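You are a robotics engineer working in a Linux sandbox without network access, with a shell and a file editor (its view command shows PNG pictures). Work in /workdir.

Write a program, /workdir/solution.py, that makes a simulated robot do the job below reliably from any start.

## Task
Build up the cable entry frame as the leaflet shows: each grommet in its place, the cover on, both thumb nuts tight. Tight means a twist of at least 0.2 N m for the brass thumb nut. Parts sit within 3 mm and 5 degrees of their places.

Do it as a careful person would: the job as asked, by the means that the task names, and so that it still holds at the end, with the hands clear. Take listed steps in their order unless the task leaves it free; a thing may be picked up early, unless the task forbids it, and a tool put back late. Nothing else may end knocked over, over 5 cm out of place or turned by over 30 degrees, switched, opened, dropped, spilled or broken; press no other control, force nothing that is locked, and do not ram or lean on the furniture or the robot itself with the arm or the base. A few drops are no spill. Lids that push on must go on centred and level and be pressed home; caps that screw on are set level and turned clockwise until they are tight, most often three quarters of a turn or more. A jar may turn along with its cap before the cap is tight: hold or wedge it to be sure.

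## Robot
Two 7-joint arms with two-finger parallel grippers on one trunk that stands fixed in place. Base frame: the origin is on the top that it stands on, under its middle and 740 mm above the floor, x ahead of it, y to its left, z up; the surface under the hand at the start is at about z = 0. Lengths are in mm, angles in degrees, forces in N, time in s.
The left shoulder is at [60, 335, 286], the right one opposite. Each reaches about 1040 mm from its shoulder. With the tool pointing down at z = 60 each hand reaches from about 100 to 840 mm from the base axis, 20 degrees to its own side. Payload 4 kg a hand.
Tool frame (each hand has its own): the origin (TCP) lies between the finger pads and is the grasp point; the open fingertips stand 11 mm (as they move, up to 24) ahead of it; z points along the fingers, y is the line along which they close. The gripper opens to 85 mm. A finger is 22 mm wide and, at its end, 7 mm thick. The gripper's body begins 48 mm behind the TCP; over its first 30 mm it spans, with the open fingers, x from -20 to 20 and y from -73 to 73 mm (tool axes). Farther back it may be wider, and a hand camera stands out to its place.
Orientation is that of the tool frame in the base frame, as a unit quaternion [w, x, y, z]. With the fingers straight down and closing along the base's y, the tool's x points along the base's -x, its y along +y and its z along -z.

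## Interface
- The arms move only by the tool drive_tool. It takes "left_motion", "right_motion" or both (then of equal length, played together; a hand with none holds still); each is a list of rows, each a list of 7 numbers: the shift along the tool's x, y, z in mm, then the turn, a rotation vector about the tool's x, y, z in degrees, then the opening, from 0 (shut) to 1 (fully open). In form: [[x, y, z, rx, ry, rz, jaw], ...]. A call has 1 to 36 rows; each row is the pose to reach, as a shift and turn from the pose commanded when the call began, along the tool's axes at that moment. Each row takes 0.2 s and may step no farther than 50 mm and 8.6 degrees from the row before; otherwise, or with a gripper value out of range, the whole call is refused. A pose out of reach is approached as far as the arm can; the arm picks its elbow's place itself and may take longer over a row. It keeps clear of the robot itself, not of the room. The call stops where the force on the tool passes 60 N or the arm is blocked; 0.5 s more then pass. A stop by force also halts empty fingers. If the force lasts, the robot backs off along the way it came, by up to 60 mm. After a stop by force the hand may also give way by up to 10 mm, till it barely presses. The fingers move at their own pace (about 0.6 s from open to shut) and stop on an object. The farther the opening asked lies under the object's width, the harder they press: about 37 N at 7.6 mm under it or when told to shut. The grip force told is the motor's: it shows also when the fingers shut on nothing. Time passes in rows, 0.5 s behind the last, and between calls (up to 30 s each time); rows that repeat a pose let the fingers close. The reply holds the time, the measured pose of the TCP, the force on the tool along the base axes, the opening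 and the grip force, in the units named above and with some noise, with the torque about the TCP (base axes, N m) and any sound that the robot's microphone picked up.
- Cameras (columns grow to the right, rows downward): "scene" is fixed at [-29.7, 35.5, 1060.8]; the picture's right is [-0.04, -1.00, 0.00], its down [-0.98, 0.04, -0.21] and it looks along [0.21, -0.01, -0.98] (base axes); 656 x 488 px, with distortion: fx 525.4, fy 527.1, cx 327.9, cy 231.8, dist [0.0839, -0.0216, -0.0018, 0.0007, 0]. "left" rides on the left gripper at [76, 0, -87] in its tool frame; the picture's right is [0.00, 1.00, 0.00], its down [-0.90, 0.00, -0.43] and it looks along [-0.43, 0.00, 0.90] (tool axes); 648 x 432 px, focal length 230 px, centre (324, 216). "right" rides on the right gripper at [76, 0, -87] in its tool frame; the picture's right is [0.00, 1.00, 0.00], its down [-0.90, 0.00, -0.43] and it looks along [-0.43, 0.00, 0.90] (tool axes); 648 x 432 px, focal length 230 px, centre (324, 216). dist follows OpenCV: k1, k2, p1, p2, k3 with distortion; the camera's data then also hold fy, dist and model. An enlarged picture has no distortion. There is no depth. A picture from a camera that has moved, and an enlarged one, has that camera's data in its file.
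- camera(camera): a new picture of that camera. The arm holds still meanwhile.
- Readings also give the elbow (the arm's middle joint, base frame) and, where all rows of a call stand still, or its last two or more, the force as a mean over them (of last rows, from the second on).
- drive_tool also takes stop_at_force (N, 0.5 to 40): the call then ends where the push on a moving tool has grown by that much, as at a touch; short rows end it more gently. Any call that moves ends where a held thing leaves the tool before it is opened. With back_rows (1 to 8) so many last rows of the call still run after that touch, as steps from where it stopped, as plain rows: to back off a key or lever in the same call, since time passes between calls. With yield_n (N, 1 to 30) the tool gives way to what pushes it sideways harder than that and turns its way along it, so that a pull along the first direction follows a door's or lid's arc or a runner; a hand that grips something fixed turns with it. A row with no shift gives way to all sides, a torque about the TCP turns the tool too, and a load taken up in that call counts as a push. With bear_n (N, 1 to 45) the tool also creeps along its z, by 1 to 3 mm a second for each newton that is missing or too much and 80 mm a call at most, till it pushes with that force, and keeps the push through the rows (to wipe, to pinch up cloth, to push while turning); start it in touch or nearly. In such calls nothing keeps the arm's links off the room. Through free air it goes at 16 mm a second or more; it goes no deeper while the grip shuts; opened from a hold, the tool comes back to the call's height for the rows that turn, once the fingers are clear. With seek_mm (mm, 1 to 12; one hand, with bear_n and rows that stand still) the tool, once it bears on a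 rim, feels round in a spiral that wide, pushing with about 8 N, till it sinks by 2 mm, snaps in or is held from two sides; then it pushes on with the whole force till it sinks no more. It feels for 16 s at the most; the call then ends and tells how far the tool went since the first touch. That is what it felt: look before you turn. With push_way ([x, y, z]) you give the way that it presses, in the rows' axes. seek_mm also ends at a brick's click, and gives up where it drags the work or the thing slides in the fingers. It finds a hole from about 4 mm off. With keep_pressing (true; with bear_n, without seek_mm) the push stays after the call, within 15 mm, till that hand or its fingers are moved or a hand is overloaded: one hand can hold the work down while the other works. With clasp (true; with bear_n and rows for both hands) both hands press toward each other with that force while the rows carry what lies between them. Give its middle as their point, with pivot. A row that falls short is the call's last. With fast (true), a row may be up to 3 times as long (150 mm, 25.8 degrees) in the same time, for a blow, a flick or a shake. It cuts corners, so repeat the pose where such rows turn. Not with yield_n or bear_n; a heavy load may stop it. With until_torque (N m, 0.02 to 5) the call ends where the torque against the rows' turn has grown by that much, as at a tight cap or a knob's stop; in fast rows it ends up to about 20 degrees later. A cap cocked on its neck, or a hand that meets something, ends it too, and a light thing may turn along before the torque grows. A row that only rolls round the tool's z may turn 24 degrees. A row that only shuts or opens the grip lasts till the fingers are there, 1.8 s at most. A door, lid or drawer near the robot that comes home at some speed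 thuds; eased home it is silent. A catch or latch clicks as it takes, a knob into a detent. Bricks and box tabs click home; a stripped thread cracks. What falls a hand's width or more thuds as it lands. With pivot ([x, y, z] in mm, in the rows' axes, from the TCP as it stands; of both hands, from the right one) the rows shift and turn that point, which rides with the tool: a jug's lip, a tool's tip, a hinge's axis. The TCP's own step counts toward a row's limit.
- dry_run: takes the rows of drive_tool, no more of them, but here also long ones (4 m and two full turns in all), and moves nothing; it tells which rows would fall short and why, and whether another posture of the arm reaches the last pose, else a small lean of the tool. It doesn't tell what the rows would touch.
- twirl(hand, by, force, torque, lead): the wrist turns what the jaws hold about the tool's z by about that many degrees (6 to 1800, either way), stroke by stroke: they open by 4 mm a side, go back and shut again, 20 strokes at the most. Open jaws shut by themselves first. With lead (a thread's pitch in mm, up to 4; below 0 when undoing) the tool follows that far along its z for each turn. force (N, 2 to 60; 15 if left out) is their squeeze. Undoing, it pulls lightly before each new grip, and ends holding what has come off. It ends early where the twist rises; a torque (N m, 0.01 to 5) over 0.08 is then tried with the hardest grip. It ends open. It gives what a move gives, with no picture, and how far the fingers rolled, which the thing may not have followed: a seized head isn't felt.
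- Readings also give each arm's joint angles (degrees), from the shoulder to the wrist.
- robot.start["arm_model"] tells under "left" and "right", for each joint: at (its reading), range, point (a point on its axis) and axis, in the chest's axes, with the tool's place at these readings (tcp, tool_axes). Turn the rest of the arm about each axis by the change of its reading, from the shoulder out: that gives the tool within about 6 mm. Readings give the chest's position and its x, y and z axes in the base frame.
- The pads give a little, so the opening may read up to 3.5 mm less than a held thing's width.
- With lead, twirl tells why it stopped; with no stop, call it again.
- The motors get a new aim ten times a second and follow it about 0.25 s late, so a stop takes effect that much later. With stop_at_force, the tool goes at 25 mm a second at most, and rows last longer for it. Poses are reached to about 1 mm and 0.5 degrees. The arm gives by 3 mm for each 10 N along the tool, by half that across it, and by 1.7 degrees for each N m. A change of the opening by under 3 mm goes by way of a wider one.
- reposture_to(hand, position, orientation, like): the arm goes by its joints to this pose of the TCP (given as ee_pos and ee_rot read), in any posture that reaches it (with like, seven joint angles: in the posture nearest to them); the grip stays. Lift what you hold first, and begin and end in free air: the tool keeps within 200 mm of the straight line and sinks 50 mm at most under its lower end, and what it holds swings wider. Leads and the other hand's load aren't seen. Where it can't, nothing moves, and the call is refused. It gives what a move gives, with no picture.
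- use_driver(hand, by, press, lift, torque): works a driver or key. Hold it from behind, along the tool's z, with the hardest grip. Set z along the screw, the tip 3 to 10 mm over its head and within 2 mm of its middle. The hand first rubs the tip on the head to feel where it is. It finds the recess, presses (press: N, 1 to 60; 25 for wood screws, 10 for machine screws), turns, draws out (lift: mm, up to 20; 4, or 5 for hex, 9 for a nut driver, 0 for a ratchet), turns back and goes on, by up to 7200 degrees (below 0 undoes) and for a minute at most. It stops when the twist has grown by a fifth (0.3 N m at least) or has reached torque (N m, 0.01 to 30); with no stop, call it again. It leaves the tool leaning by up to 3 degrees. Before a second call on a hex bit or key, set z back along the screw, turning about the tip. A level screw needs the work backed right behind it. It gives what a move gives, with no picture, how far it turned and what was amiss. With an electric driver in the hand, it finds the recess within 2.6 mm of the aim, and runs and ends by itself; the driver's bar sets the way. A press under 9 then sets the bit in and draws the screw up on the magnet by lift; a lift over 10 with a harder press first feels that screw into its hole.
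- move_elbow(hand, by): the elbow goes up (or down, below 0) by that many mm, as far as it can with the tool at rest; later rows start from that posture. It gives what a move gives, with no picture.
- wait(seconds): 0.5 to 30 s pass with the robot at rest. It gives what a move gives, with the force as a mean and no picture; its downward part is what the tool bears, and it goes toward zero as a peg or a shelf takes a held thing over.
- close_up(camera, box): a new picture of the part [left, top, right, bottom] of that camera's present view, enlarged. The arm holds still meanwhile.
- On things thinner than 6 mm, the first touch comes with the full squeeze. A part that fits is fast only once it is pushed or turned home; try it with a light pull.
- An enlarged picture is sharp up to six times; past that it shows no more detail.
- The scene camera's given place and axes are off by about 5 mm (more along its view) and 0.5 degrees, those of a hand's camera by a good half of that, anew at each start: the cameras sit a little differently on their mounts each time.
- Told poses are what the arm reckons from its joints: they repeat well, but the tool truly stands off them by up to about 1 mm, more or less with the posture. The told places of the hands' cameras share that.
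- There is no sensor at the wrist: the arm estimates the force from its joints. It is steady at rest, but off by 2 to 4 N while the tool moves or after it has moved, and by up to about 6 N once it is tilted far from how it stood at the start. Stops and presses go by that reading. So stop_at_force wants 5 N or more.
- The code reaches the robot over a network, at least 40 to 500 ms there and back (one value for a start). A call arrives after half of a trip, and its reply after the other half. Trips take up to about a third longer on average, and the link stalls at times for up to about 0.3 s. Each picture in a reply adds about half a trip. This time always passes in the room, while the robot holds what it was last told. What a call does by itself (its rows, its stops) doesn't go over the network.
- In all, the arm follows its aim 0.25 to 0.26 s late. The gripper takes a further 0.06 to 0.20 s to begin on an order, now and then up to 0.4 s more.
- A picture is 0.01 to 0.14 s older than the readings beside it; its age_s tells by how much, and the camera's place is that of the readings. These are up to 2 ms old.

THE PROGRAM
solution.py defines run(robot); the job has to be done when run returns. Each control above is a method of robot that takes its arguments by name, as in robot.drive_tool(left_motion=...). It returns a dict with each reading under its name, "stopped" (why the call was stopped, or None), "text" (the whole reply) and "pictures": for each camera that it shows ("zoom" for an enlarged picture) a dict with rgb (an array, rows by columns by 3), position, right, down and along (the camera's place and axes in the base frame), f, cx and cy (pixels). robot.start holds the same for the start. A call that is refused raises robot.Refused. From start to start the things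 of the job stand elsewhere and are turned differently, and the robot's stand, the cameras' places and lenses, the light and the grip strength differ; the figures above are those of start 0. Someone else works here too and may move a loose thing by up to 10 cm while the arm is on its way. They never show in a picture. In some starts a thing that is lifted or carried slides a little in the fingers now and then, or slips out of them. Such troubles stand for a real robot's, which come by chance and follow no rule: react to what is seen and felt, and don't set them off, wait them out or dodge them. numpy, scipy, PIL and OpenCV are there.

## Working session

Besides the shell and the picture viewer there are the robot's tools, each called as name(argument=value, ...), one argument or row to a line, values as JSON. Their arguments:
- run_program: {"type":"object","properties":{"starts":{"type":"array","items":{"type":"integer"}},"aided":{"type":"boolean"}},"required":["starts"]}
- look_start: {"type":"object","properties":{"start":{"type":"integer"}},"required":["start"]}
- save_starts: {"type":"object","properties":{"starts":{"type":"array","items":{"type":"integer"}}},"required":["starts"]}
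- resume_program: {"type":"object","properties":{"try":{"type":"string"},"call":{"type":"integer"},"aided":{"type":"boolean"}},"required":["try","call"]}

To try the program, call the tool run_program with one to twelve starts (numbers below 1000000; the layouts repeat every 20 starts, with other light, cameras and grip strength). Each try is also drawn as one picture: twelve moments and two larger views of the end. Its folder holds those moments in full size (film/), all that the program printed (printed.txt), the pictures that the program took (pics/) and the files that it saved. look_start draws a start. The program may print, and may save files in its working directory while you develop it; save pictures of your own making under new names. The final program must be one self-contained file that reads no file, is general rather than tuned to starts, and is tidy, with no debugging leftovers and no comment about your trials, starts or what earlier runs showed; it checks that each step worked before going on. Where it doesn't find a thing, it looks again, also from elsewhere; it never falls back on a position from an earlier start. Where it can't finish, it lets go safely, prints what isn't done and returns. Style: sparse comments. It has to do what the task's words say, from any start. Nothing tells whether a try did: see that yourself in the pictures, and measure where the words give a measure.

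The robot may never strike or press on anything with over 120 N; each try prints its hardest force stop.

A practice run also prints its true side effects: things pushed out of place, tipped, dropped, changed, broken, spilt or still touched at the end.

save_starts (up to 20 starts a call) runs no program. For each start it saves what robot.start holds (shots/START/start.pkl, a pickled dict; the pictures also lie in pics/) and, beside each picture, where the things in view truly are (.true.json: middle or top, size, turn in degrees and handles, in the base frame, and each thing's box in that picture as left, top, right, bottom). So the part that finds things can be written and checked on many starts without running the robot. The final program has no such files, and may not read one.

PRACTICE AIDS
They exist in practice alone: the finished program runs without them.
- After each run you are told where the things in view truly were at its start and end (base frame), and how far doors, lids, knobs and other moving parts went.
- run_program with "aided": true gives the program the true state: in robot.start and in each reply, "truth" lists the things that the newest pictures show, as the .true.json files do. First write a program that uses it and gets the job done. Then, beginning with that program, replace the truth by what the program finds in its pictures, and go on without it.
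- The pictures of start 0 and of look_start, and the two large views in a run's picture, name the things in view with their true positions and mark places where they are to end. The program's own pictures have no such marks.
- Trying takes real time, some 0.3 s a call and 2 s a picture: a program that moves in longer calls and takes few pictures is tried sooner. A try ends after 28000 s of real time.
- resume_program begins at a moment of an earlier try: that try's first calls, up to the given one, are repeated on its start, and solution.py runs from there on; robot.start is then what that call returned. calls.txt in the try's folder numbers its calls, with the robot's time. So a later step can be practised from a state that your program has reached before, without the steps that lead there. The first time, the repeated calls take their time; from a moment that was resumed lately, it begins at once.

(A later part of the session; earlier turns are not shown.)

```bash
cd /workdir && cat src/00_head* src/10_geom* src/20_parts* src/30_fit*
```

```text
"""Builds up the cable entry frame as its leaflet shows.

Lengths are in mm, angles in degrees; a pose is a 4 x 4 matrix in the base frame.
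"""
import heapq
import itertools
from collections import Counter
from contextlib import suppress
from dataclasses import dataclass
from functools import lru_cache

import cv2
import numpy as np
from scipy import ndimage
from scipy.spatial.transform import Rotation


# ---------------------------------------------------------------- poses and shapes

UP = np.array([0.0, 0.0, 1.0])


def pose(shift=(0, 0, 0), turn=(0, 0, 0)):
    T = np.eye(4)
    T[:3, :3] = Rotation.from_rotvec(np.asarray(turn, float), degrees=True).as_matrix()
    T[:3, 3] = shift
    return T


def at(x=0.0, y=0.0, z=0.0, yaw=0.0):
    return pose((x, y, z), (0, 0, yaw))


def inv(T):
    return np.linalg.inv(T)


def apply(T, points):
    return np.asarray(points, float) @ T[:3, :3].T + T[:3, 3]


def turn_of(T):
    return Rotation.from_matrix(T[:3, :3]).as_rotvec(degrees=True)


def angle_between(A, B):
    return np.degrees(np.arccos(min(1.0, max(-1.0, ((A[:3, :3] * B[:3, :3]).sum() - 1) / 2))))


def yaw_of(T):
    return np.degrees(np.arctan2(T[1, 0], T[0, 0]))


def tilt_of(T):
    return np.degrees(np.arccos(min(1.0, abs(T[2, 2]))))


def norm(v):
    return np.linalg.norm(v, axis=-1)


def unit(v):
    return v / np.maximum(norm(v), 1e-9)[..., None]


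def wrap(angle, period=360.0):
    return (angle + period / 2) % period - period / 2


class Solid:
    """A convex body through level rings of corners, lowest ring first."""

    def __init__(self, rings):
        v = np.asarray(rings, float)
        nxt = np.roll(v, -1, axis=1)
        sides = unit(np.cross(nxt[:-1] - v[:-1] + nxt[1:] - v[1:], v[1:] - v[:-1]))
        cap = np.tile([0.0, 0.0, 1.0], (1, v.shape[1], 1))
        below, above = np.concatenate([-cap, sides]), np.concatenate([sides, cap])
        level = np.stack([v, nxt, below, above], axis=2)
        upright = np.stack([v[:-1], v[1:], sides, np.roll(sides, 1, axis=1)], axis=2)
        self.edges = np.concatenate([level.reshape(-1, 4, 3), upright.reshape(-1, 4, 3)])
        self.corners = v.reshape(-1, 3)
        normals = np.concatenate([sides.reshape(-1, 3), [[0, 0, -1], [0, 0, 1]]])
        self.normals = np.unique(normals.round(6), axis=0)
        self.offsets = (self.corners @ self.normals.T).max(axis=0)


def loft(*levels):
    """Levels are (z, x0, x1, y0, y1)."""
    rings = []
    for z, *span in sorted(levels):
        (x0, x1), (y0, y1) = sorted(span[:2]), sorted(span[2:])
        rings.append([(x0, y0, z), (x1, y0, z), (x1, y1, z), (x0, y1, z)])
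    return Solid(rings)


def box(x0, x1, y0, y1, z0, z1):
    return loft((z0, x0, x1, y0, y1), (z1, x0, x1, y0, y1))


def lathe(x, *levels, sides=24):
    """Levels are (z, radius)."""
    a = np.arange(sides) * 2 * np.pi / sides
    return Solid([np.c_[x + r * np.cos(a), r * np.sin(a), np.full(sides, z)] for z, r in levels])


class Shape:
    """Convex solids with points along their edges.

    Marks are drawn lines (ends, face normal); plain solids have no edges to look for.
    """

    def __init__(self, solids, marks=(), step=1.5, plain=()):
        bodies = [*solids, *plain]
        self.corners, self.normals, self.offsets = (np.concatenate([getattr(s, key) for s in bodies])
                                                    for key in ("corners", "normals", "offsets"))
        self.first = np.cumsum([0] + [len(s.offsets) for s in bodies[:-1]])
        self.low, self.high = self.corners.min(axis=0), self.corners.max(axis=0)
        drawn = np.reshape([(a, b, n, n) for a, b, n in marks], (-1, 4, 3))
        edges = np.concatenate([s.edges for s in solids] + [drawn])
        counts = np.maximum(1, np.round(norm(edges[:, 1] - edges[:, 0]) / step)).astype(int)
        index = np.repeat(np.arange(len(counts)), counts)
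        share = np.concatenate([(np.arange(n) + 0.5) / n for n in counts])
        a, b, n1, n2 = edges[index].transpose(1, 0, 2)
        self.points, self.tangents, self.faces = a + (b - a) * share[:, None], unit(b - a), (n1, n2)
        is_mark = index >= len(counts) - len(drawn)
        self.crease = ((n1 * n2).sum(axis=1) < 0.88) | is_mark
        beside = [self.distance(self.points + 0.1 * d) < 0 for d in (n1 - n2, n2 - n1, n1 + n2)]
        self.real = is_mark | ~(beside[0] | beside[1]) | (beside[2] & (beside[0] != beside[1]))
        cores = [s.corners.mean(axis=0) for s in bodies]
        self.skin = np.concatenate([self.corners, cores, self.points[::max(1, round(4 / step))]])

    def distance(self, points):
        return np.maximum.reduceat(points @ self.normals.T - self.offsets, self.first, axis=-1).min(axis=-1)

    def gap(self, points, most):
        """The least distance of the points from the shape, if it is under most."""
        near = points[((points > self.low - most) & (points < self.high + most)).all(axis=1)]
        return self.distance(near).min(initial=most)

    def hides(self, eye, points, skin=0.05):
        start = self.normals @ eye - self.offsets + skin
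        rate = (points - eye) @ self.normals.T
        t = -start / np.where(np.abs(rate) < 1e-9, 1e-9, rate)
        enter = np.maximum.reduceat(np.where(rate <= -1e-9, t, 0), self.first, axis=1)
        leave = np.minimum.reduceat(np.where(rate > -1e-9, t, 1), self.first, axis=1)
        return (np.maximum(enter, 0) < np.minimum(leave, 1)).any(axis=1)

    def seen_from(self, eye):
        front = [((eye - self.points) * n).sum(axis=1) > 0 for n in self.faces]
        i = np.flatnonzero(self.real & ((front[0] != front[1]) | (front[0] & self.crease)))
        return i[~self.hides(eye, self.points[i])]


@dataclass(eq=False)
class Thing:
    shape: Shape
    pose: np.ndarray
    kind: str = ""
    support: float = 1.0

    @property
    def place(self):
        return self.pose[:3, 3]

    @property
    def corners(self):
        return apply(self.pose, self.shape.corners)

    def to(self, T):
        return Thing(self.shape, T, self.kind, self.support)

    def hides(self, eye, points):
        back = inv(self.pose)
        return self.shape.hides(apply(back, eye), apply(back, points), -1.0)

    def gap(self, other, most=30.0):
        T = inv(self.pose) @ other.pose
        corners = apply(T, other.shape.corners)
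        if (corners.min(axis=0) > self.shape.high + most).any() or (corners.max(axis=0) < self.shape.low - most).any():
            return most
        most = self.shape.gap(apply(T, other.shape.skin), most)
        return other.shape.gap(apply(inv(T), self.shape.skin), max(most, 0.0)) if most > 0 else most


def circle(centre, radius, axis, sides=16):
    axis = np.asarray(axis, float)
    u = np.roll(np.abs(axis), 1)
    a = np.arange(sides + 1) * 2 * np.pi / sides
    p = np.asarray(centre) + radius * (np.outer(np.cos(a), u) + np.outer(np.sin(a), np.cross(axis, u)))
    return [(p[k], p[k + 1], axis) for k in range(sides)]


# ---------------------------------------------------------------- what the things look like

PITCH, ROW, FLOOR, POST_TOP, STUD_X, STUD_TOP = 26.0, 23.0, 32.0, 78.5, 75.0, 98.8


def frame_shape(*more):
    """The frame in its fixture: x along it, the orange mark at -x on the -y face."""
    def rib(x0, x1, cut0, cut1):
        return loft((FLOOR, x0, x1, -4, 4), (POST_TOP - 3, x0, x1, -4, 4),
                    (POST_TOP, x0 + cut0, x1 - cut1, -2.2, 2.2))

    solids = [box(-85, 85, -10, 10, 20, FLOOR), rib(-65.5, -63, 0, 1.25), rib(63, 65.5, 1.25, 0)]
    solids += [rib(k * PITCH - 2, k * PITCH + 2, 1.25, 1.25) for k in (-1.5, -0.5, 0.5, 1.5)]
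    fixture = [box(-114, 114, -34, 34, 0, 7), box(-85, 85, -9.9, 9.9, 7, 20)]
    for s in (-1, 1):
        solids.append(box(s * 65.5, s * 85, -10, 10, FLOOR, POST_TOP))
        solids.append(lathe(s * STUD_X, (POST_TOP, 2.9), (STUD_TOP - 1, 2.9), (STUD_TOP, 2.1), sides=16))
        fixture.append(box(s * 85.1, s * 100, -15, 15, 7, 31))
    return Shape([*solids, *more], plain=fixture)


def grommet_shape():
    def block(x, y0, y1, cut):
        return loft(*[(z, -x + 1.2 * k, x - 1.2 * k, y0 + cut * k, y1 - cut * k)
                      for z, k in ((-11.5, 1), (-10.3, 0), (10.3, 0), (11.5, 1))])

    return Shape([block(12.55, 4.4, 10, 1.2), block(12.55, -10, -4.4, 1.2), block(10.7, -7, 7, 0)], step=1.0)


FRAME = frame_shape()
COVERED_FRAME = frame_shape(box(-85, 85, -10, 10, POST_TOP, POST_TOP + 13))
GROMMET = grommet_shape()
COVER = Shape([box(-85, 85, -10, 10, -6.5, 6.5)],
              [m for x in (-STUD_X, STUD_X) for s in (-1, 1) for m in circle((x, 0, s * 6.5), 3.5, (0, 0, s))])
NUT = Shape([lathe(0, (-2.5, 12.5), (7.5, 12.5), sides=36), lathe(0, (-7.5, 8), (-2.5, 8))],
            circle((0, 0, 7.5), 3.25, UP) + circle((0, 0, -7.5), 4.4, -UP), step=1.0)

TRAY = Shape([box(-85, 85, s * 67, s * 70, 0, 11) for s in (-1, 1)]
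             + [box(s * 82, s * 85, -70, 70, 0, 11) for s in (-1, 1)], step=3.0, plain=[box(-82, 82, -67, 67, 0, 4)])
LEAFLET = Shape([loft((2, -210, 210, -95.5, 40), (265, -210, 210, 44.3, 48))], step=4.0,
                plain=[loft((0, -208, 208, 0, 96.5), (262, -208, 208, 44.3, 48))])
SHEET = pose((0, -96.5, 0), (62, 0, 0))
ARM_BASE = Shape([lathe(0, (0, 50), (340, 50), sides=12)], step=8.0)
TRUNK = Shape([lathe(0, (0, 52), (400, 52), sides=12)], step=8.0)
WALL = Shape([box(0, 100, -900, 900, 0, 700)], step=50.0)

RESTS = {GROMMET: [(pose(), 180), (pose(turn=(90, 0, 0)), 180), (pose(turn=(0, 90, 0)), 180)],
         NUT: [(pose(), 0), (pose(turn=(180, 0, 0)), 0), (pose(turn=(90, 0, 0)), 360), (pose(turn=(48, 0, 0)), 360)],
         COVER: [(pose(), 180), (pose(turn=(90, 0, 0)), 180)]}

# The yaws, leans and rolls at which a part may be caught on top of the frame.
STRAY_TURNS = {GROMMET: (range(-90, 90, 18), range(-45, 46, 15), (-22, 22, 45)),
               NUT: (range(0, 180, 45), range(-40, 41, 20), ()), COVER: (range(-21, 22, 3), range(-12, 13, 6), ())}

# Hues are log red less log green, and log green less log blue: of grey against the bench, of colours against grey.
NEUTRAL = np.array([0.105, 0.1])
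TINTS = {"red": (0.9, 0.06), "green": (-0.62, 0.43), "blue": (-0.33, -0.46), "nut": (0.2, 0.82)}

# The drawing of the finished frame on the sheet, and the tones of its inks against the paper.
DRAWN_CELLS = np.array([(-68.6 + 20.1 * c, 60.8 + 18 * r - 2.55 * c, 0) for r in range(2) for c in range(5)])
DRAWN_MARK = (-86.0, 64.0, 0)
INKS = {"grey": (-0.76, -0.74, -0.72), "black": (-1.25, -1.23, -1.19), "blue": (-1.24, -1.06, -0.67),
        "red": (-0.57, -1.21, -1.2), "green": (-1.23, -0.82, -1.09), "mark": (-0.45, -0.91, -1.15)}


def tip_depth(opening):
    """How far the fingertips stand ahead of the TCP."""
    return np.sqrt(57.2 ** 2 - (opening / 2 - 5.45) ** 2) - 32.85


def pad_solids(opening):
    tip = tip_depth(opening)
    levels = [(tip - 37.35, 10.9)] + [(tip - 4.9 + 4.9 * np.sin(a), 6 + 4.9 * np.cos(a))
                                      for a in np.linspace(0, np.pi / 2, 5)]
    return [loft(*[(z, -x, x, s * (opening / 2 + 0.1), s * (opening / 2 + 6.7)) for z, x in levels])
            for s in (-1, 1)]


def pads_shape(opening):
    tip, y = tip_depth(opening), opening / 2 + 1.6
    seams = [((10.9, s * y, tip - 37.35), (10.9, s * y, tip - 4.9), (1, 0, 0)) for s in (-1, 1)]
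    backs = [box(-7.5, 7.5, s * (y + 5.2), s * (y + 12), tip - 45, tip - 7) for s in (-1, 1)]
    return Shape(pad_solids(opening), seams, step=1.0, plain=backs)


@lru_cache(None)
def hand_shape(opening):
    tip, y = tip_depth(opening), opening / 2
    solids = pad_solids(opening)
    for s in (-1, 1):
        solids.append(box(-8, 8, s * (y + 6), s * (y + 14), tip - 40, tip - 7))
        solids.append(loft((tip - 37.5, -13, 13, s * (y + 1), s * (y + 16)),
                           (tip - 49, -17, 17, s * (y + 0.5), s * (y + 35)), (-90, -20, 20, s * 5, s * 72)))
    solids += [box(-20, 20, -25, 25, -90, -50), lathe(0, (-200, 39), (-85, 39), sides=12),
               lathe(0, (-360, 52), (-200, 48), sides=12), box(-56, -30, -22, 22, -126, -82),
               box(38, 82, -50, 50, -185, -140)]
    return Shape(solids, step=6.0)


LENS = Shape([box(38, 100, -20, 20, -130, -82)], step=6.0)


# ---------------------------------------------------------------- fitting shapes to pictures

class View:
    """A picture from a hand's camera, with the tool's pose and opening at that time."""

    def __init__(self, picture, tool, mount, opening):
        self.rgb = picture["rgb"]
        self.f = picture["f"]
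        self.centre = np.array([picture["cx"], picture["cy"]]) - 0.5
        self.tool, self.mount, self.opening = tool, mount, opening
        self.tone = cv2.GaussianBlur(np.log(self.rgb.astype(np.float32) + 25), (0, 0), 0.8)

    @property
    def camera(self):
        return self.tool @ self.mount

    def pixels(self, local):
        return self.centre + self.f * local[..., :2] / np.maximum(local[..., 2:], 1.0)

    def project(self, points):
        return self.pixels(apply(inv(self.camera), points))

    def inside(self, uv, margin=2):
        size = np.array(self.rgb.shape[1::-1])
        return ((uv >= margin) & (uv <= size - 1 - margin)).all(axis=-1)

    def on_level(self, uv, z):
        uv = np.asarray(uv, float)
        ray = np.concatenate([(uv - self.centre) / self.f, np.ones(uv.shape[:-1] + (1,))], axis=-1)
        ray, eye = ray @ self.camera[:3, :3].T, self.camera[:3, 3]
        return eye + ray * ((z - eye[2]) / np.minimum(ray[..., 2], -1e-6))[..., None]

    def free(self, points, screens=()):
        """Which of these points are in the picture and hidden by none of the screens."""
        ok = self.inside(self.project(points))
        for thing in screens:
            ok[ok] = ~thing.hides(self.camera[:3, 3], points[ok])
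        return ok

    def shows(self, thing, screens, share=0.25):
        return self.free(apply(thing.pose, thing.shape.skin), screens).mean() > share

    def screens(self, things, points, margin=12.0):
        """Those of the things, and the hand, that may hide something near the points."""
        uv = self.project(points)
        edge = margin * self.f / norm(points - self.camera[:3, 3]).min()
        boxes = [(t, self.project(t.corners)) for t in [*things, self.hand()]]
        return [t for t, box in boxes
                if (box.max(axis=0) > uv.min(axis=0) - edge).all() and (box.min(axis=0) < uv.max(axis=0) + edge).all()]

    def hand(self):
        return Thing(hand_shape(round(self.opening * 2) / 2), self.tool)


def sample(image, uv):
    flat = np.asarray(uv, np.float32).reshape(-1, 2)
    rows = np.concatenate([flat, np.zeros((-len(flat) % 512, 2), np.float32)]).reshape(-1, 512, 2)
    got = cv2.remap(image, rows, None, cv2.INTER_LINEAR, borderMode=cv2.BORDER_REPLICATE)
    return got.reshape((-1,) + image.shape[2:])[:len(flat)].reshape(np.shape(uv)[:-1] + image.shape[2:])


def outline(view, shape, local, screens):
    """The edge points of a shape, posed in the camera's frame, that the picture shows."""
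    i = shape.seen_from(inv(local)[:3, 3])
    i = i[view.free(apply(view.camera @ local, shape.points[i]), screens)]
    p = apply(local, shape.points[i])
    uv = view.pixels(p)
    along = view.pixels(p + 0.1 * shape.tangents[i] @ local[:3, :3].T) - uv
    size = norm(along) / 0.1 * p[:, 2] / view.f
    keep = size > 0.2
    along = unit(along[keep])
    return i[keep], uv[keep], along[:, ::-1] * [-1, 1], np.minimum(size[keep], 1), view.f / p[keep, 2]


def nearest_edges(view, uv, normals, reach):
    """Offset (px) and strength of the picture's edge that best continues each model edge."""
    steps = np.arange(-np.ceil(reach) - 2, np.ceil(reach) + 3)
    line = uv[:, None] + steps[:, None] * normals[:, None]
    along = (normals[:, ::-1] * [1, -1])[:, None]
    tone = np.mean([sample(view.tone, line + k * along) for k in (-3, -1.5, 0, 1.5, 3)], axis=0)
    slope = norm(tone[:, 2:] - tone[:, :-2]) / 2
    left, mid, right = slope[:, :-2], slope[:, 1:-1], slope[:, 2:]
    merit = np.sqrt(mid) * (mid >= left) * (mid >= right) * np.exp(-1.5 * (steps[2:-2] / reach) ** 2)
    best = np.arange(len(uv)), merit.argmax(axis=1)
    bend = np.minimum(left[best] - 2 * mid[best] + right[best], -1e-9)
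    offset = steps[2:-2][best[1]] + np.clip((left[best] - right[best]) / (2 * bend), -0.5, 0.5)
    return offset, mid[best] * (merit[best] > 0)


def fit(terms, spread, reaches=(3, 2, 1.2, 0.7, 0.5, 0.4)):
    """Finds the numbers x, each about 0 +- spread, that lay model edges on the pictures' edges.

    terms(x) lists (view, shape, its pose in the camera's frame, screens).
    Returns x and the share of the model's edges that the pictures bear out.
    """
    spread = np.asarray(spread, float)
    x, support = np.zeros(len(spread)), 0.0
    for reach in reaches:
        found = []
        for view, shape, local, screens in terms(x):
            i, uv, normals, size, scale = outline(view, shape, local, screens)
            if len(i) == 0:
                found.append((shape.points[i], uv, normals, size, size, size + 1))
                continue
            offset, strength = nearest_edges(view, uv, normals, max(2.0, reach * np.median(scale)))
            trust = np.clip((strength - 0.012) / 0.03, 0, 1)
            found.append((shape.points[i], uv + offset[:, None] * normals, normals, size, trust, scale))
        size, trust, scale = (np.concatenate([f[k] for f in found]) for k in (3, 4, 5))
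        if len(size) < 8:
            return x, 0.0

        def misfit(y):
            return np.concatenate([((view.pixels(apply(local, f[0])) - f[1]) * f[2]).sum(axis=1)
                                   for (view, _, local, _), f in zip(terms(y), found)]) / scale

        error = misfit(x)
        slopes = np.stack([(misfit(x + 0.01 * e) - error) / 0.01 for e in np.eye(len(x))], axis=1)
        width, step = np.maximum(0.35 * reach, 0.6 / scale), np.zeros(len(x))
        for _ in range(5):
            weight = size * trust / (1 + ((error + slopes @ step) / width) ** 2) ** 2 / (3 * width) ** 2
            step = -np.linalg.solve(slopes.T @ (slopes * weight[:, None]) + np.diag(spread ** -2),
                                    slopes.T @ (weight * error) + x / spread ** 2)
        x = x + step
        close = np.abs(error + slopes @ step) < np.maximum(0.3, 1.0 / scale)
        support = (size * np.minimum(1, 3 * trust) * close).sum() / size.sum()
    return x, support


@lru_cache(4)
def edge_maps(view, slack):
    """For eight directions, how strong an edge lies within slack px of each pixel."""
    dx, dy = (cv2.Sobel(view.tone, cv2.CV_32F, *d, scale=0.125) for d in ((1, 0), (0, 1)))
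    xx, yy, xy = (dx * dx).sum(axis=2), (dy * dy).sum(axis=2), (dx * dy).sum(axis=2)
    direction = np.arctan2(2 * xy, xx - yy) / 2
    size = np.sqrt(xx + yy)
    floor = 1.5 * np.median(size)
    strength = np.maximum(size - floor, 0) / (size + floor + 0.02)
    disc = cv2.getStructuringElement(cv2.MORPH_ELLIPSE, (2 * int(slack) + 1,) * 2)
    maps = [cv2.dilate((strength * np.cos(direction - k * np.pi / 8) ** 12).astype(np.float32), disc)
            for k in range(8)]
    return np.stack([cv2.GaussianBlur(m, (0, 0), max(0.5, slack / 2)) for m in maps])


def search(view, shape, poses, shifts, slack, screens=(), keep=3):
    """The best of the poses, each tried at all shifts; slack is in mm."""
    back = inv(view.camera)
    maps = edge_maps(view, round(2 * slack * view.f / max(40, (back @ poses[0])[2, 3])) / 2)
    limit = np.array(view.rgb.shape[1::-1]) - 1
    ranked = []
    for T in poses:
        i, _, normals, size, _ = outline(view, shape, back @ T, screens)
        if len(i) < 20:
            continue
        few = slice(None, None, len(i) // 200 + 1)
        bins = np.round(np.arctan2(normals[few, 1], normals[few, 0]) * 8 / np.pi).astype(int) % 8
        uv = view.pixels(apply(back @ T, shape.points[i[few]]) + (shifts @ back[:3, :3].T)[:, None])
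        uv = np.clip(np.round(uv), 0, limit).astype(int)
        score = maps[bins, uv[..., 1], uv[..., 0]] @ size[few] / size[few].sum()
        ranked.append((score.max(), pose(shifts[score.argmax()]) @ T))
    return [T for _, T in sorted(ranked, key=lambda r: -r[0])[:keep]]


def grid(x, y, z=0.0, step=1.0):
    axes = [np.arange(-int(r / step), int(r / step) + 1) * step for r in (x, y, z)]
    return np.stack(np.meshgrid(*axes), axis=-1).reshape(-1, 3).astype(float)


def refine(views, shape, T, spread, screens=(), reaches=(2, 1.2, 0.7, 0.5, 0.4), axes=np.eye(4)):
    """Fits a shape near pose T; spread is that of its shift and turn along the axes."""
    def moved(x):
        return pose(T[:3, 3] + axes[:3, :3] @ x[:3], axes[:3, :3] @ x[3:]) @ pose(-T[:3, 3]) @ T

    shown = [(v, inv(v.camera), v.screens(screens, apply(T, shape.corners))) for v in views]
    x, support = fit(lambda x: [(v, shape, back @ moved(x), near) for v, back, near in shown], spread, reaches)
    return support, Thing(shape, moved(x))


def best_of(found):
    return max(found, key=lambda f: f[0], default=(0.0, None))


def find_mount(views):
    """Where the camera truly sits on the hand, from pictures of the finger pads."""
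    view, pads = views[0], [pads_shape(v.opening) for v in views]
    found = []
    for depth in range(-9, 10, 3):
        start = view.tool @ pose(depth * view.mount[:3, 2])
        across = grid(9, 9, step=0.75) @ view.camera[:3, :3].T
        for T in search(view, pads[0], [start], across, 0.6):
            rough = inv(T) @ view.camera
            x, support = fit(lambda x: [(v, s, inv(rough @ pose(x[:3], x[3:])), ()) for v, s in zip(views, pads)],
                             (3, 3, 3, 0.3, 0.3, 0.3), (1.5, 1, 0.6, 0.4, 0.3, 0.3))
            found.append((support, rough @ pose(x[:3], x[3:])))
    return best_of(found)
```

```bash
cd /workdir && cat src/35_find* src/40_arm*
```

```text
# ---------------------------------------------------------------- finding things on the bench

CORNER, SPAN = np.array([-60.0, -740.0]), (840, 1480)


def from_above(view, image, z, step):
    """A picture laid on the level z, with columns along x and rows along y, and what of it is seen."""
    lens = np.array([[view.f, 0, view.centre[0]], [0, view.f, view.centre[1]], [0, 0, 1]])
    level = np.array([[step, 0, CORNER[0]], [0, step, CORNER[1]], [0, 0, z], [0, 0, 1]])
    warp = dict(M=lens @ inv(view.camera)[:3] @ level, dsize=tuple(s // step for s in SPAN),
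                flags=cv2.INTER_LINEAR | cv2.WARP_INVERSE_MAP)
    seen = cv2.warpPerspective(np.ones(image.shape[:2], np.uint8), **warp)
    return cv2.warpPerspective(image, borderMode=cv2.BORDER_REPLICATE, **warp), cv2.erode(seen, np.ones((5, 5))) > 0


def cells_of(mask):
    """The places of the marked cells in a map of 2 mm cells."""
    return CORNER + 2 * np.argwhere(mask)[:, ::-1]


def edge_field(views, z):
    """The edges on the level z, as the cosine and sine of their doubled direction."""
    total, count = 0, 0
    for view in views:
        tone, seen = from_above(view, view.tone, z, 1)
        dx, dy = (cv2.Sobel(tone, cv2.CV_32F, *d, scale=0.125) for d in ((1, 0), (0, 1)))
        doubled = np.dstack([(dy * dy - dx * dx).sum(axis=2), -2 * (dx * dy).sum(axis=2)])
        size = np.sqrt(norm(doubled))
        floor = 1.5 * np.median(size[seen])
        total += unit(doubled) * (seen * np.maximum(size - floor, 0) / (size + floor + 0.02))[..., None]
        count += seen
    field = cv2.GaussianBlur((total / np.maximum(count, 1)[..., None]).astype(np.float32), (0, 0), 1.3)
    return cv2.split(field[::2, ::2])


def rectangle(length, width):
    corners = np.array([(-1, -1), (1, -1), (1, 1), (-1, 1)]) * (length / 2, width / 2)
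    return [(a, b, 1) for a, b in zip(corners, np.roll(corners, -1, axis=0))]


def match_lines(field, lines, yaws, count):
    """The poses on the bench at which the lines (ends, weight) lie best on edges."""
    size = int(max(norm(np.array(line[:2])).max() for line in lines) / 2) + 2
    best, which = np.zeros_like(field[0]), np.zeros_like(field[0])
    for yaw in yaws:
        kernel = np.zeros((2, 2 * size + 1, 2 * size + 1), np.float32)
        for *ends, weight in lines:
            a, b = ends @ at(yaw=yaw)[:2, :2].T
            cells = np.round(np.linspace(a, b, int(2 * norm(b - a))) / 2).astype(int) + size
            doubled = 2 * np.arctan2(*(b - a)[::-1])
            for part, value in zip(kernel, (np.cos(doubled), np.sin(doubled))):
                np.add.at(part, (cells[:, 1], cells[:, 0]), weight * value)
        score = sum(cv2.filter2D(f, -1, k, borderType=cv2.BORDER_CONSTANT) for f, k in zip(field, kernel))
        which[score > best] = yaw
        best = np.maximum(best, score)
    peak = (best == ndimage.maximum_filter(best, 15)) & (best > 0)
    return [at(x, y, 0, yaw) for x, y, yaw in np.c_[cells_of(peak), which[peak]][np.argsort(-best[peak])[:count]]]


def spots(view):
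    """Places where something of a part's size stands out from all that lies round it."""
    rgb, seen = from_above(view, cv2.GaussianBlur(view.rgb, (0, 0), 1.2), 12, 2)
    tone = np.log(cv2.medianBlur(rgb, 5).astype(np.float32) + 25)
    steps = [np.round([13 * np.cos(a), 13 * np.sin(a)]).astype(int) for a in np.arange(16) * np.pi / 8]
    unlike = np.sort([norm(np.roll(tone, s, (0, 1)) - tone) for s in steps], axis=0)[2:5].mean(axis=0)
    score = cv2.GaussianBlur(np.minimum(unlike, 0.3), (0, 0), 3.5) * cv2.erode(seen.astype(np.uint8), np.ones((9, 9)))
    while score.max() > 0.19:
        cell = cv2.minMaxLoc(score)[3]
        cv2.circle(score, cell, 9, 0, -1)
        yield np.r_[CORNER + 2 * np.array(cell), 12]


def hue(tone):
    return tone[..., :2] - tone[..., 1:]


def bench_tone(view):
    """The bench is the bluest large area of a wide picture, and the measure for all colours."""
    tone = view.tone[4::8, 4::8].reshape(-1, 3)
    blueness = -hue(tone).max(axis=1)
    alike = blueness > np.percentile(blueness, 85)
    for _ in range(3):
        alike = norm(hue(tone) - np.median(hue(tone[alike]), axis=0)) < 0.06
    return np.median(tone[alike], axis=0)


def bare_bench(views):
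    """A map in 2 mm cells of where the pictures show the bench's own top."""
    votes = 0
    for view in views:
        tone, seen = from_above(view, cv2.GaussianBlur(view.tone, (0, 0), 1.5) - bench_tone(view), 0, 2)
        votes += seen * np.where((norm(hue(tone)) < 0.08) & (tone.mean(axis=2) > -0.6), 1.1, -1)
    labels, _ = ndimage.label(ndimage.binary_opening(ndimage.binary_closing(votes > 0), iterations=2))
    sizes = np.bincount(labels.ravel())
    return (labels > 0) & (sizes[labels] > 0.1 * sizes[1:].max(initial=0))


def resting(shape, turn):
    """The height of a shape's middle when it lies on a level in this orientation."""
    return -(shape.corners @ turn[2, :3]).min()


def kind_of(view, part):
    """A part's kind by its shape and the colour of its top, or None if they do not agree."""
    square = grid(7, 7, step=1.5)
    top = part.place + square + resting(part.shape, part.pose) * UP
    if part.shape is GROMMET and abs(part.pose[2, 1]) > 0.7:
        face = grid(10, 0, 9)
        top = apply(part.pose, face[norm(face) > 9.5] + (0, 10 * np.sign(part.pose[2, 1]), 0))
    tones = sample(view.tone, view.project(top)) - bench_tone(view)
    tone = np.median(tones, axis=0)
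    tint, light = hue(tone) - NEUTRAL, tone.mean()
    if part.shape is COVER:
        return "cover" if light > 0.15 and view.free(top).all() else None
    # Glare takes the colour out of brass, but leaves the nut's hole dark.
    glare = part.shape is NUT and light > 0.15 and tones[norm(square) < 2.3].mean(axis=1).min() < light - 0.8
    for kind, full in TINTS.items():
        share = tint @ full / np.dot(full, full)
        if (kind == "nut") == (part.shape is NUT) and norm(tint - share * np.array(full)) < 0.09 + 0.12 * share:
            if share > 0.5 or glare:
                return kind
    if part.shape is GROMMET and norm(tint) < 0.06:
        return "grey" if light > -0.22 else "black"
    return None


def floor_under(spot, things, most=16):
    """The height, up to most, of what stands on the bench at a spot."""
    levels = np.c_[np.tile(spot[:2], (most, 1)), np.arange(most) + 0.5]
    inside = np.any([t.shape.distance(apply(inv(t.pose), levels)) < 0 for t in things], axis=0)
    return int(np.flatnonzero(inside).max(initial=-1)) + 1


def weigh(support, part, floor):
    """Rates a fit by how the part lies; a nut on its head also passes for an upright one, but not the reverse."""
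    overturned = part.shape is NUT and part.pose[2, 2] < -0.7
    sunk = max(0, floor - 2 - part.corners[:, 2].min())
    return support + 0.12 * overturned - 0.1 * (tilt_of(part.pose) > 45) - 0.1 * sunk, part


def recognise(view, shape, spot, floor, screens, leans=(0,)):
    """The (support, thing) of this shape that best explains what lies near a spot of the picture."""
    uv, found = view.project(spot), []
    near = view.screens(screens, spot[None], 30 + norm(shape.high))
    grain = max(0.7, 1.6 * norm(spot - view.camera[:3, 3]) / view.f)
    tilts = [at(yaw=way) @ pose(turn=(lean, 0, 0)) @ at(yaw=-way)
             for lean in leans for way in range(0, 360 if lean else 1, 45)]
    for k, (turn, period) in enumerate(RESTS[shape]):
        turns = [tilt @ at(yaw=yaw) @ turn for tilt in tilts
                 for yaw in np.arange(0, period or 1, min(15, 300 / norm(shape.high)))]
        poses = [pose(view.on_level(uv, floor + resting(shape, T))) @ T for T in turns]
        for T in search(view, shape, poses, grid(15, 15, step=1.25 * grain), grain, near, len(leans) + (k == 0)):
            found.append(weigh(*refine([view], shape, T, (3, 3, 2, 4, 4, 8), near), floor))
    return best_of(found)


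def in_hand(view, part):
    """The (support, thing) of a held part, which may have slid and turned between the pads."""
    turns = [pose(part.place, a * view.tool[:3, 1]) @ pose(-part.place) @ part.pose for a in range(-30, 31, 5)]
    starts = search(view, part.shape, turns, grid(12, 0, 12, 0.8) @ view.tool[:3, :3].T, 0.7, [view.hand()])
    return best_of(refine([view], part.shape, T, (2, 1, 2, 1.5, 3, 1.5), axes=view.tool) for T in [part.pose, *starts])


def find_large(views, shape, guesses, spread, screens=()):
    """The guessed poses, fitted to the pictures, as (support, thing) pairs."""
    for T in guesses:
        shown = np.array([v.inside(v.project(apply(T, shape.skin))) for v in views])
        if shown.any(axis=0).mean() > 0.4:
            showing = [v for v, points in zip(views, shown) if points.mean() > 0.15]
            yield refine(showing, shape, T, spread, screens, (5, 3, 2, 1.2, 0.8))


def distinct(found, least, apart):
    """The things with enough support, best first, without those that were found twice."""
    things = []
    for support, thing in sorted(found, key=lambda f: -f[0]):
        if support > least and all(norm(thing.place - other.place) > apart for other in things):
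            things.append(thing)
    return things


def find_frame(views, field):
    guesses = match_lines(field, rectangle(228, 68), range(-180, 0, 3), 4)
    return distinct(find_large(views, FRAME, guesses, (3, 3, 1, 0.3, 0.3, 3)), 0.55, 0)[:1]


def find_leaflet(views, far):
    lines = [(np.array([a, -96.5]), np.array([b, -96.5]), weight)
             for a, b, weight in ((-210, 210, 1), (-270, -214, -2), (214, 270, -2))]
    guesses = [T @ at(x) for T in match_lines(edge_field(views, 3), lines, range(-150, -30), 4) for x in (-7, 0, 7)]
    found = find_large(views, LEAFLET, [T for T in guesses if T[0, 3] < far - 40], (6, 6, 1, 0.3, 0.3, 2))
    return distinct(found, 0.45, 0)[:1]


def find_trays(views, field, screens):
    guesses = match_lines(field, rectangle(168, 138), range(0, 180, 3), 3)
    return distinct(find_large(views, TRAY, guesses, (3, 3, 0.5, 0.3, 0.3, 3), screens), 0.45, 120)[:2]


def find_covers(views, field, things):
    guesses = [at(z=floor_under(T[:3, 3], things) + resting(COVER, turn)) @ T @ at(y=aside) @ turn
               for k, T in enumerate(match_lines(field, rectangle(170, 20), range(0, 180, 3), 7))
               for aside in ((0, -4, 4) if k < 3 else (0,)) for turn, _ in RESTS[COVER]]
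    screens = [t for t in things if t.shape is not TRAY]
    found = [(support - 0.05 * (tilt_of(cover.pose) > 45), Thing(COVER, cover.pose, "cover", support))
             for support, cover in find_large(views, COVER, guesses, (3, 3, 2, 2, 2, 3), screens)
             if all(t.gap(cover) > -2.5 for t in screens) and any(kind_of(view, cover) for view in views)]
    return distinct(found, 0.42, 30)


def find_parts(views, bench, things):
    """The grommets and nuts that lie on the bench, the surest first."""
    rim = cv2.convexHull(cells_of(bench).astype(np.float32))
    screens = [t for t in things if t.shape is not TRAY]
    found = []
    for view in views:
        for spot in spots(view):
            if cv2.pointPolygonTest(rim, tuple(spot[:2]), True) < 0 or not view.free(spot[None], screens)[0]:
                continue
            for shape in (GROMMET, NUT):
                support, part = recognise(view, shape, spot, floor_under(spot, things), screens)
                if part and view.shows(part, screens, 0.4) and all(t.gap(part) > -3.5 for t in things):
                    part.kind, part.support = kind_of(view, part), support
                    found += [(support, part)] if part.kind else []
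    return distinct(found, 0.42, 18)


def over_seat(view, seat, things):
    """The (support, thing) of a part that stands in line with its seat, at any height."""
    rises = np.outer(np.arange(-2, 50, 0.5), UP)
    starts = [seat.pose, *search(view, seat.shape, [seat.pose], rises, 0.6, view.screens(things, seat.corners, 50))]
    play, reaches = (1.2, (2.5, 1.2, 0.7, 0.5)) if seat.shape is NUT else (0.4, (1.2, 0.7, 0.5))
    return best_of(refine([view], seat.shape, T, (play, play, 2, 0.7, 0.7, 0.3), things, reaches) for T in starts)


def on_top(view, frame, shape, things):
    """Guesses at where a part of this shape lies cocked in the frame or across it."""
    yaws, leans, rolls = STRAY_TURNS[shape]
    tilts = [pose(turn=(0, lean, 0)) for lean in leans] + [pose(turn=(roll, 0, 0)) for roll in rolls]
    turns = [frame.pose @ at(yaw=yaw) @ tilt @ rest for yaw in yaws for tilt in tilts for rest, _ in RESTS[shape]]
    for x in PITCH * np.arange(-3, 4):
        places = apply(frame.pose, grid(13, 1.5, 36, 1.5) * (1, 3, 1) + (x, 0, 78))
        clear = np.min([t.shape.distance(apply(inv(t.pose), places)) for t in things], axis=0) - shape.high.min()
        places = places[(clear > -2) & (clear < (22 if shape is COVER else 8))]
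        if len(places):
            middle = places.mean(axis=0)
            poses = [pose(middle - frame.place) @ T for T in turns]
            yield from search(view, shape, poses, places - middle, 0.9, view.screens(things, places), 4)


def find_strays(view, frame, seats, kinds, things):
    """The parts of these kinds, and no more than so many, that have fallen into the frame or onto it."""
    shapes = {seat.shape for seat in seats if seat.kind in kinds}
    found = [over_seat(view, seat, things) for seat in seats if seat.shape in shapes]
    for _, part in found:
        part.kind = kind_of(view, part)
    for shape in shapes:
        for T in on_top(view, frame, shape, things):
            support, part = refine([view], shape, T, (2, 1.5, 2, 6, 6, 6), things, axes=frame.pose)
            if all(t.gap(part) > -3.5 for t in things):
                part.kind, aside = kind_of(view, part), abs(apply(inv(frame.pose), part.place)[1])
                found.append((support - 0.13 * (part.kind not in TINTS) - 0.015 * aside, part))
    return [part for kind, count in kinds.items()
            for part in distinct([f for f in found if f[1].kind == kind], 0.55, 18)[:count]]


def read_drawing(view, leaflet):
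    """The colours in the drawing of the finished frame, by rows from the bottom and from the mark on."""
    def tones(points):
        return sample(view.tone, view.project(apply(leaflet.pose @ SHEET, points)))

    around = tones(DRAWN_CELLS.mean(axis=0) + grid(75, 50, step=2))
    paper = np.median(around[around.sum(axis=1) > np.percentile(around.sum(axis=1), 65)], axis=0)
    cells = tones(np.r_[DRAWN_CELLS, [DRAWN_MARK]][:, None] + grid(14, 14, step=1)[:, None, None] + grid(6, 6, step=2))
    unlike = np.stack([np.minimum(norm(cells - paper - ink), 0.5).mean(axis=2) for ink in INKS.values()], axis=2)
    choice = np.c_[unlike[:, :-1, :-1].argmin(axis=2), np.full(len(unlike), len(INKS) - 1)]
    left = np.take_along_axis(unlike, choice[..., None], axis=2)[..., 0]
    best = left.sum(axis=1).argmin()
    names = [list(INKS)[k] for k in choice[best, :-1]]
    return [names[:5], names[5:]] if left[best].max() < 0.33 else None


def shows_mark(view, frame):
    mark, plain = (np.median(sample(view.tone, view.project(apply(frame.pose, grid(3, 0, 3) + (x, -10, 44.5)))), axis=0)
                   for x in (-STUD_X, STUD_X))
    return hue(mark - plain).sum() > 0.3

# ---------------------------------------------------------------- arms

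DOWN = pose(turn=(0, 180, 0))
NUT_START = 125.0
MOUNT = pose((76.3, 0, -86.8), (0, -25.47, 0)) @ at(yaw=90)


class Trouble(Exception):
    pass


def hand_pose(position, yaw):
    """Fingers down; at yaw 0 the camera is on the side of the trunk."""
    return at(*position, yaw) @ DOWN


def heading(T):
    """The share of a tool's orientation that is a turn about the vertical."""
    return np.degrees(np.arctan2(-T[1, 0] - T[0, 1], T[1, 1] - T[0, 0]))


def lean_of(T):
    return turn_of(at(yaw=-heading(T)) @ T @ DOWN)


class Arm:
    def __init__(self, robot, name):
        self.robot, self.name = robot, name
        self.side = 1 if name == "left" else -1
        joint = robot.start["arm_model"][name]["point"]
        self.shoulder = np.add(robot.start["chest position"], [*joint[0][:2], joint[1][2]])
        self.mount = MOUNT
        self.read(robot.start)
        self.aim, self.jaw, self.lag = self.tool, self.opening, 0.0
        self.home, self.home_joints = at(z=50) @ self.tool, self.joints

    def read(self, reply):
        w, *xyz = reply[self.name + "_ee_rot"]
        self.tool = pose(reply[self.name + "_ee_pos"], Rotation.from_quat([*xyz, w]).as_rotvec(degrees=True))
        self.opening = reply[self.name + "_opening"]
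        self.joints = np.array(reply[self.name + "_joint angles"])
        self.stopped = reply["stopped"]

    def easy_yaw(self, position):
        """The yaw at which the wrist stands in the middle of its range."""
        x, y = np.subtract(position[:2], self.shoulder[:2])
        return np.degrees(np.arctan2(y, x)) + self.side * 168

    def wrist(self, T):
        """Where the wrist stands from the shoulder at a tool pose."""
        return T[:3, 3] - 310 * T[:3, 2] - self.shoulder

    def bend(self, T):
        """How far the wrist bends down at a tool pose, with the elbow up."""
        wrist = self.wrist(T)
        span = np.clip(norm(wrist), 110, 734)
        forearm = np.arccos((span ** 2 + 314 ** 2 - 421 ** 2) / (628 * span)) - np.arcsin(unit(wrist)[2])
        return np.degrees(np.arctan2(-T[2, 2], T[:2, 2] @ unit(wrist[:2])) - forearm)

    def wind(self, T):
        return wrap(heading(T) - self.easy_yaw(T[:3, 3]))

    def path(self, goals, step=45.0, start=None):
        """Poses through the goals, with a halt at each, turning the way that the wrist allows."""
        poses, here = [], self.aim if start is None else start
        yaw = heading(here)
        middle = self.easy_yaw(here[:3, 3]) - self.side * self.joints[6]
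        yaw = middle + wrap(yaw - middle)
        for goal in goals:
            near = yaw + wrap(heading(goal) - yaw)
            far = self.easy_yaw(goal[:3, 3]) + self.wind(goal)
            end = near if abs(near - yaw) < 15 else far
            a, b = np.r_[here[:3, 3], yaw, lean_of(here)], np.r_[goal[:3, 3], end, lean_of(goal)]
            n = int(max(1, np.ceil(norm((b - a)[:3]) / step), np.ceil((abs(b - a)[3] + norm((b - a)[4:])) / 8)))
            leg = [at(*v[:4]) @ pose(turn=v[4:]) @ DOWN for v in np.linspace(a, b, n + 1)[1:]]
            poses += leg + leg[-1:] * (n > 1 and goal is not goals[-1])
            here, yaw = goal, end
        return poses

    def reaches(self, goals):
        poses = self.path(goals)
        rows = self.rows(poses, self.jaw)[::-(len(poses) // 30 + 1)][::-1]
        try:
            reply = self.robot.dry_run(**{self.name + "_motion": rows})
        except self.robot.Refused:
            return False
        return not any("fall short" in key for key in reply)

    def rows(self, poses, jaw):
        rows, before = [], np.zeros(3)
        for T in poses:
            step = inv(self.aim) @ T
            turn = turn_of(step)
            turn = min((turn + k * 360 * unit(turn) for k in (0, -1, 1)), key=lambda t: norm(t - before))
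            rows.append([float(v) for v in (*step[:3, 3], *turn, np.clip(jaw / 85, 0, 1))])
            before = turn
        return rows

    def after(self, reply, goal):
        """Takes in the reply to a move; tells whether the tool got to its goal."""
        self.read(reply)
        off = inv(goal) @ self.tool
        self.lag = max(norm(off[:3, 3]), 2 * norm(turn_of(off)))
        self.aim = self.tool if self.stopped or self.lag > 2 else goal @ pose(0.4 * off[:3, 3], 0.4 * turn_of(off))
        return not self.stopped and self.lag < 6

    def drive(self, poses, **options):
        reply = self.robot.drive_tool(**{self.name + "_motion": self.rows(poses, self.jaw)}, **options)
        return self.after(reply, poses[-1])

    def follow(self, poses, **options):
        for part in np.array_split(np.array(poses), -(-len(poses) // 22)):
            there = self.drive(part, **options)
            if not (there or self.stopped or options) and self.lag < 28:
                there = self.drive(self.path([part[-1]], 20))
            if not there:
                return False
        return True

    def go(self, *goals, jaw=None, step=45.0, **options):
        self.jaw = self.jaw if jaw is None else jaw
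        poses = self.path(goals or [self.aim], step)
        return self.follow(poses + poses[-1:], **options)

    def settle(self, goal, within, **options):
        """Moves to a pose and takes out what the joints' friction leaves of the error."""
        there = self.go(goal, step=30, **options)
        for _ in range(4):
            off = inv(goal) @ self.tool
            if not there or (norm(off[:2, 3]) < within and norm(turn_of(off)) < within):
                break
            self.aim = self.tool
            there = self.go(goal)
        return there

    def roll(self, angle, start, **options):
        """Turns the tool about its own z from a pose close by."""
        turns = np.linspace(0, angle, int(abs(angle) / 24) + 2)
        return self.follow([start @ at(yaw=turn) for turn in turns], **options)

    def resists(self, torque):
        """Whether what lies between the fingers stands up to a slow twist with the hardest grip."""
        self.read(self.robot.twirl(hand=self.name, by=24, force=60, torque=torque))
        self.aim, self.jaw = self.tool, self.opening
        return any(sign in (self.stopped or "") for sign in ("twist at the wrist rose", "turns too hard"))

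    def flipped(self):
        return self.joints[5] * self.home_joints[5] < 0

    def unwind(self):
        """Takes an arm that has wound itself up back to a posture like its first; tells whether it did."""
        if not self.flipped() and abs(self.joints[5]) < 114 and np.abs(self.joints - self.home_joints)[:6].max() < 100:
            return False
        *xyz, w = Rotation.from_matrix(self.home[:3, :3]).as_quat().tolist()
        goal = dict(position=self.home[:3, 3].tolist(), orientation=[w, *xyz], like=self.home_joints.tolist())
        top = at(z=self.home[2, 3] - self.aim[2, 3]) @ self.aim
        for start in (top, hand_pose(top[:3, 3], heading(top)), hand_pose(self.home[:3, 3], heading(top))):
            self.go(start, step=30)
            if self.tool[2, 3] > 280:
                with suppress(self.robot.Refused):
                    return self.after(self.robot.reposture_to(hand=self.name, **goal), self.home)
        return False

    def check(self, done):
        if not done:
            raise Trouble(f"the {self.name} hand stopped: {self.stopped or 'it fell short of its goal'}")

    def look(self, points=None, margin=10.0, most=6.0):
        """A picture, enlarged on these points if any are given."""
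        if points is None:
            picture = self.robot.camera(camera=self.name)["pictures"][self.name]
        else:
            whole = self.robot.start["pictures"][self.name]
            size = np.array(whole["rgb"].shape[1::-1])
            local = apply(inv(self.tool @ self.mount), points)
            uv = [whole["cx"], whole["cy"]] + whole["f"] * local[:, :2] / np.maximum(local[:, 2:], 20)
            edge = margin * whole["f"] / max(20, local[:, 2].min())
            low, high = np.maximum(uv.min(axis=0) - edge, 0), np.minimum(uv.max(axis=0) + edge, size)
            span = np.ceil(np.clip(((high - low) / size).max(), 1 / most, 1) * 216) / 216 * size
            corner = np.round(np.clip((low + high - span) / 2, 0, size - span))
            window = [int(round(v)) for v in (*corner, *(corner + span))]
            picture = self.robot.close_up(camera=self.name, box=window)["pictures"]["zoom"]
        axes = Rotation.from_matrix(np.c_[picture["right"], picture["down"], picture["along"]]).as_matrix()
        tool = self.tool.copy()
        tool[:3, :3] = axes @ MOUNT[:3, :3].T
        return View(picture, tool, self.mount, self.opening)
```

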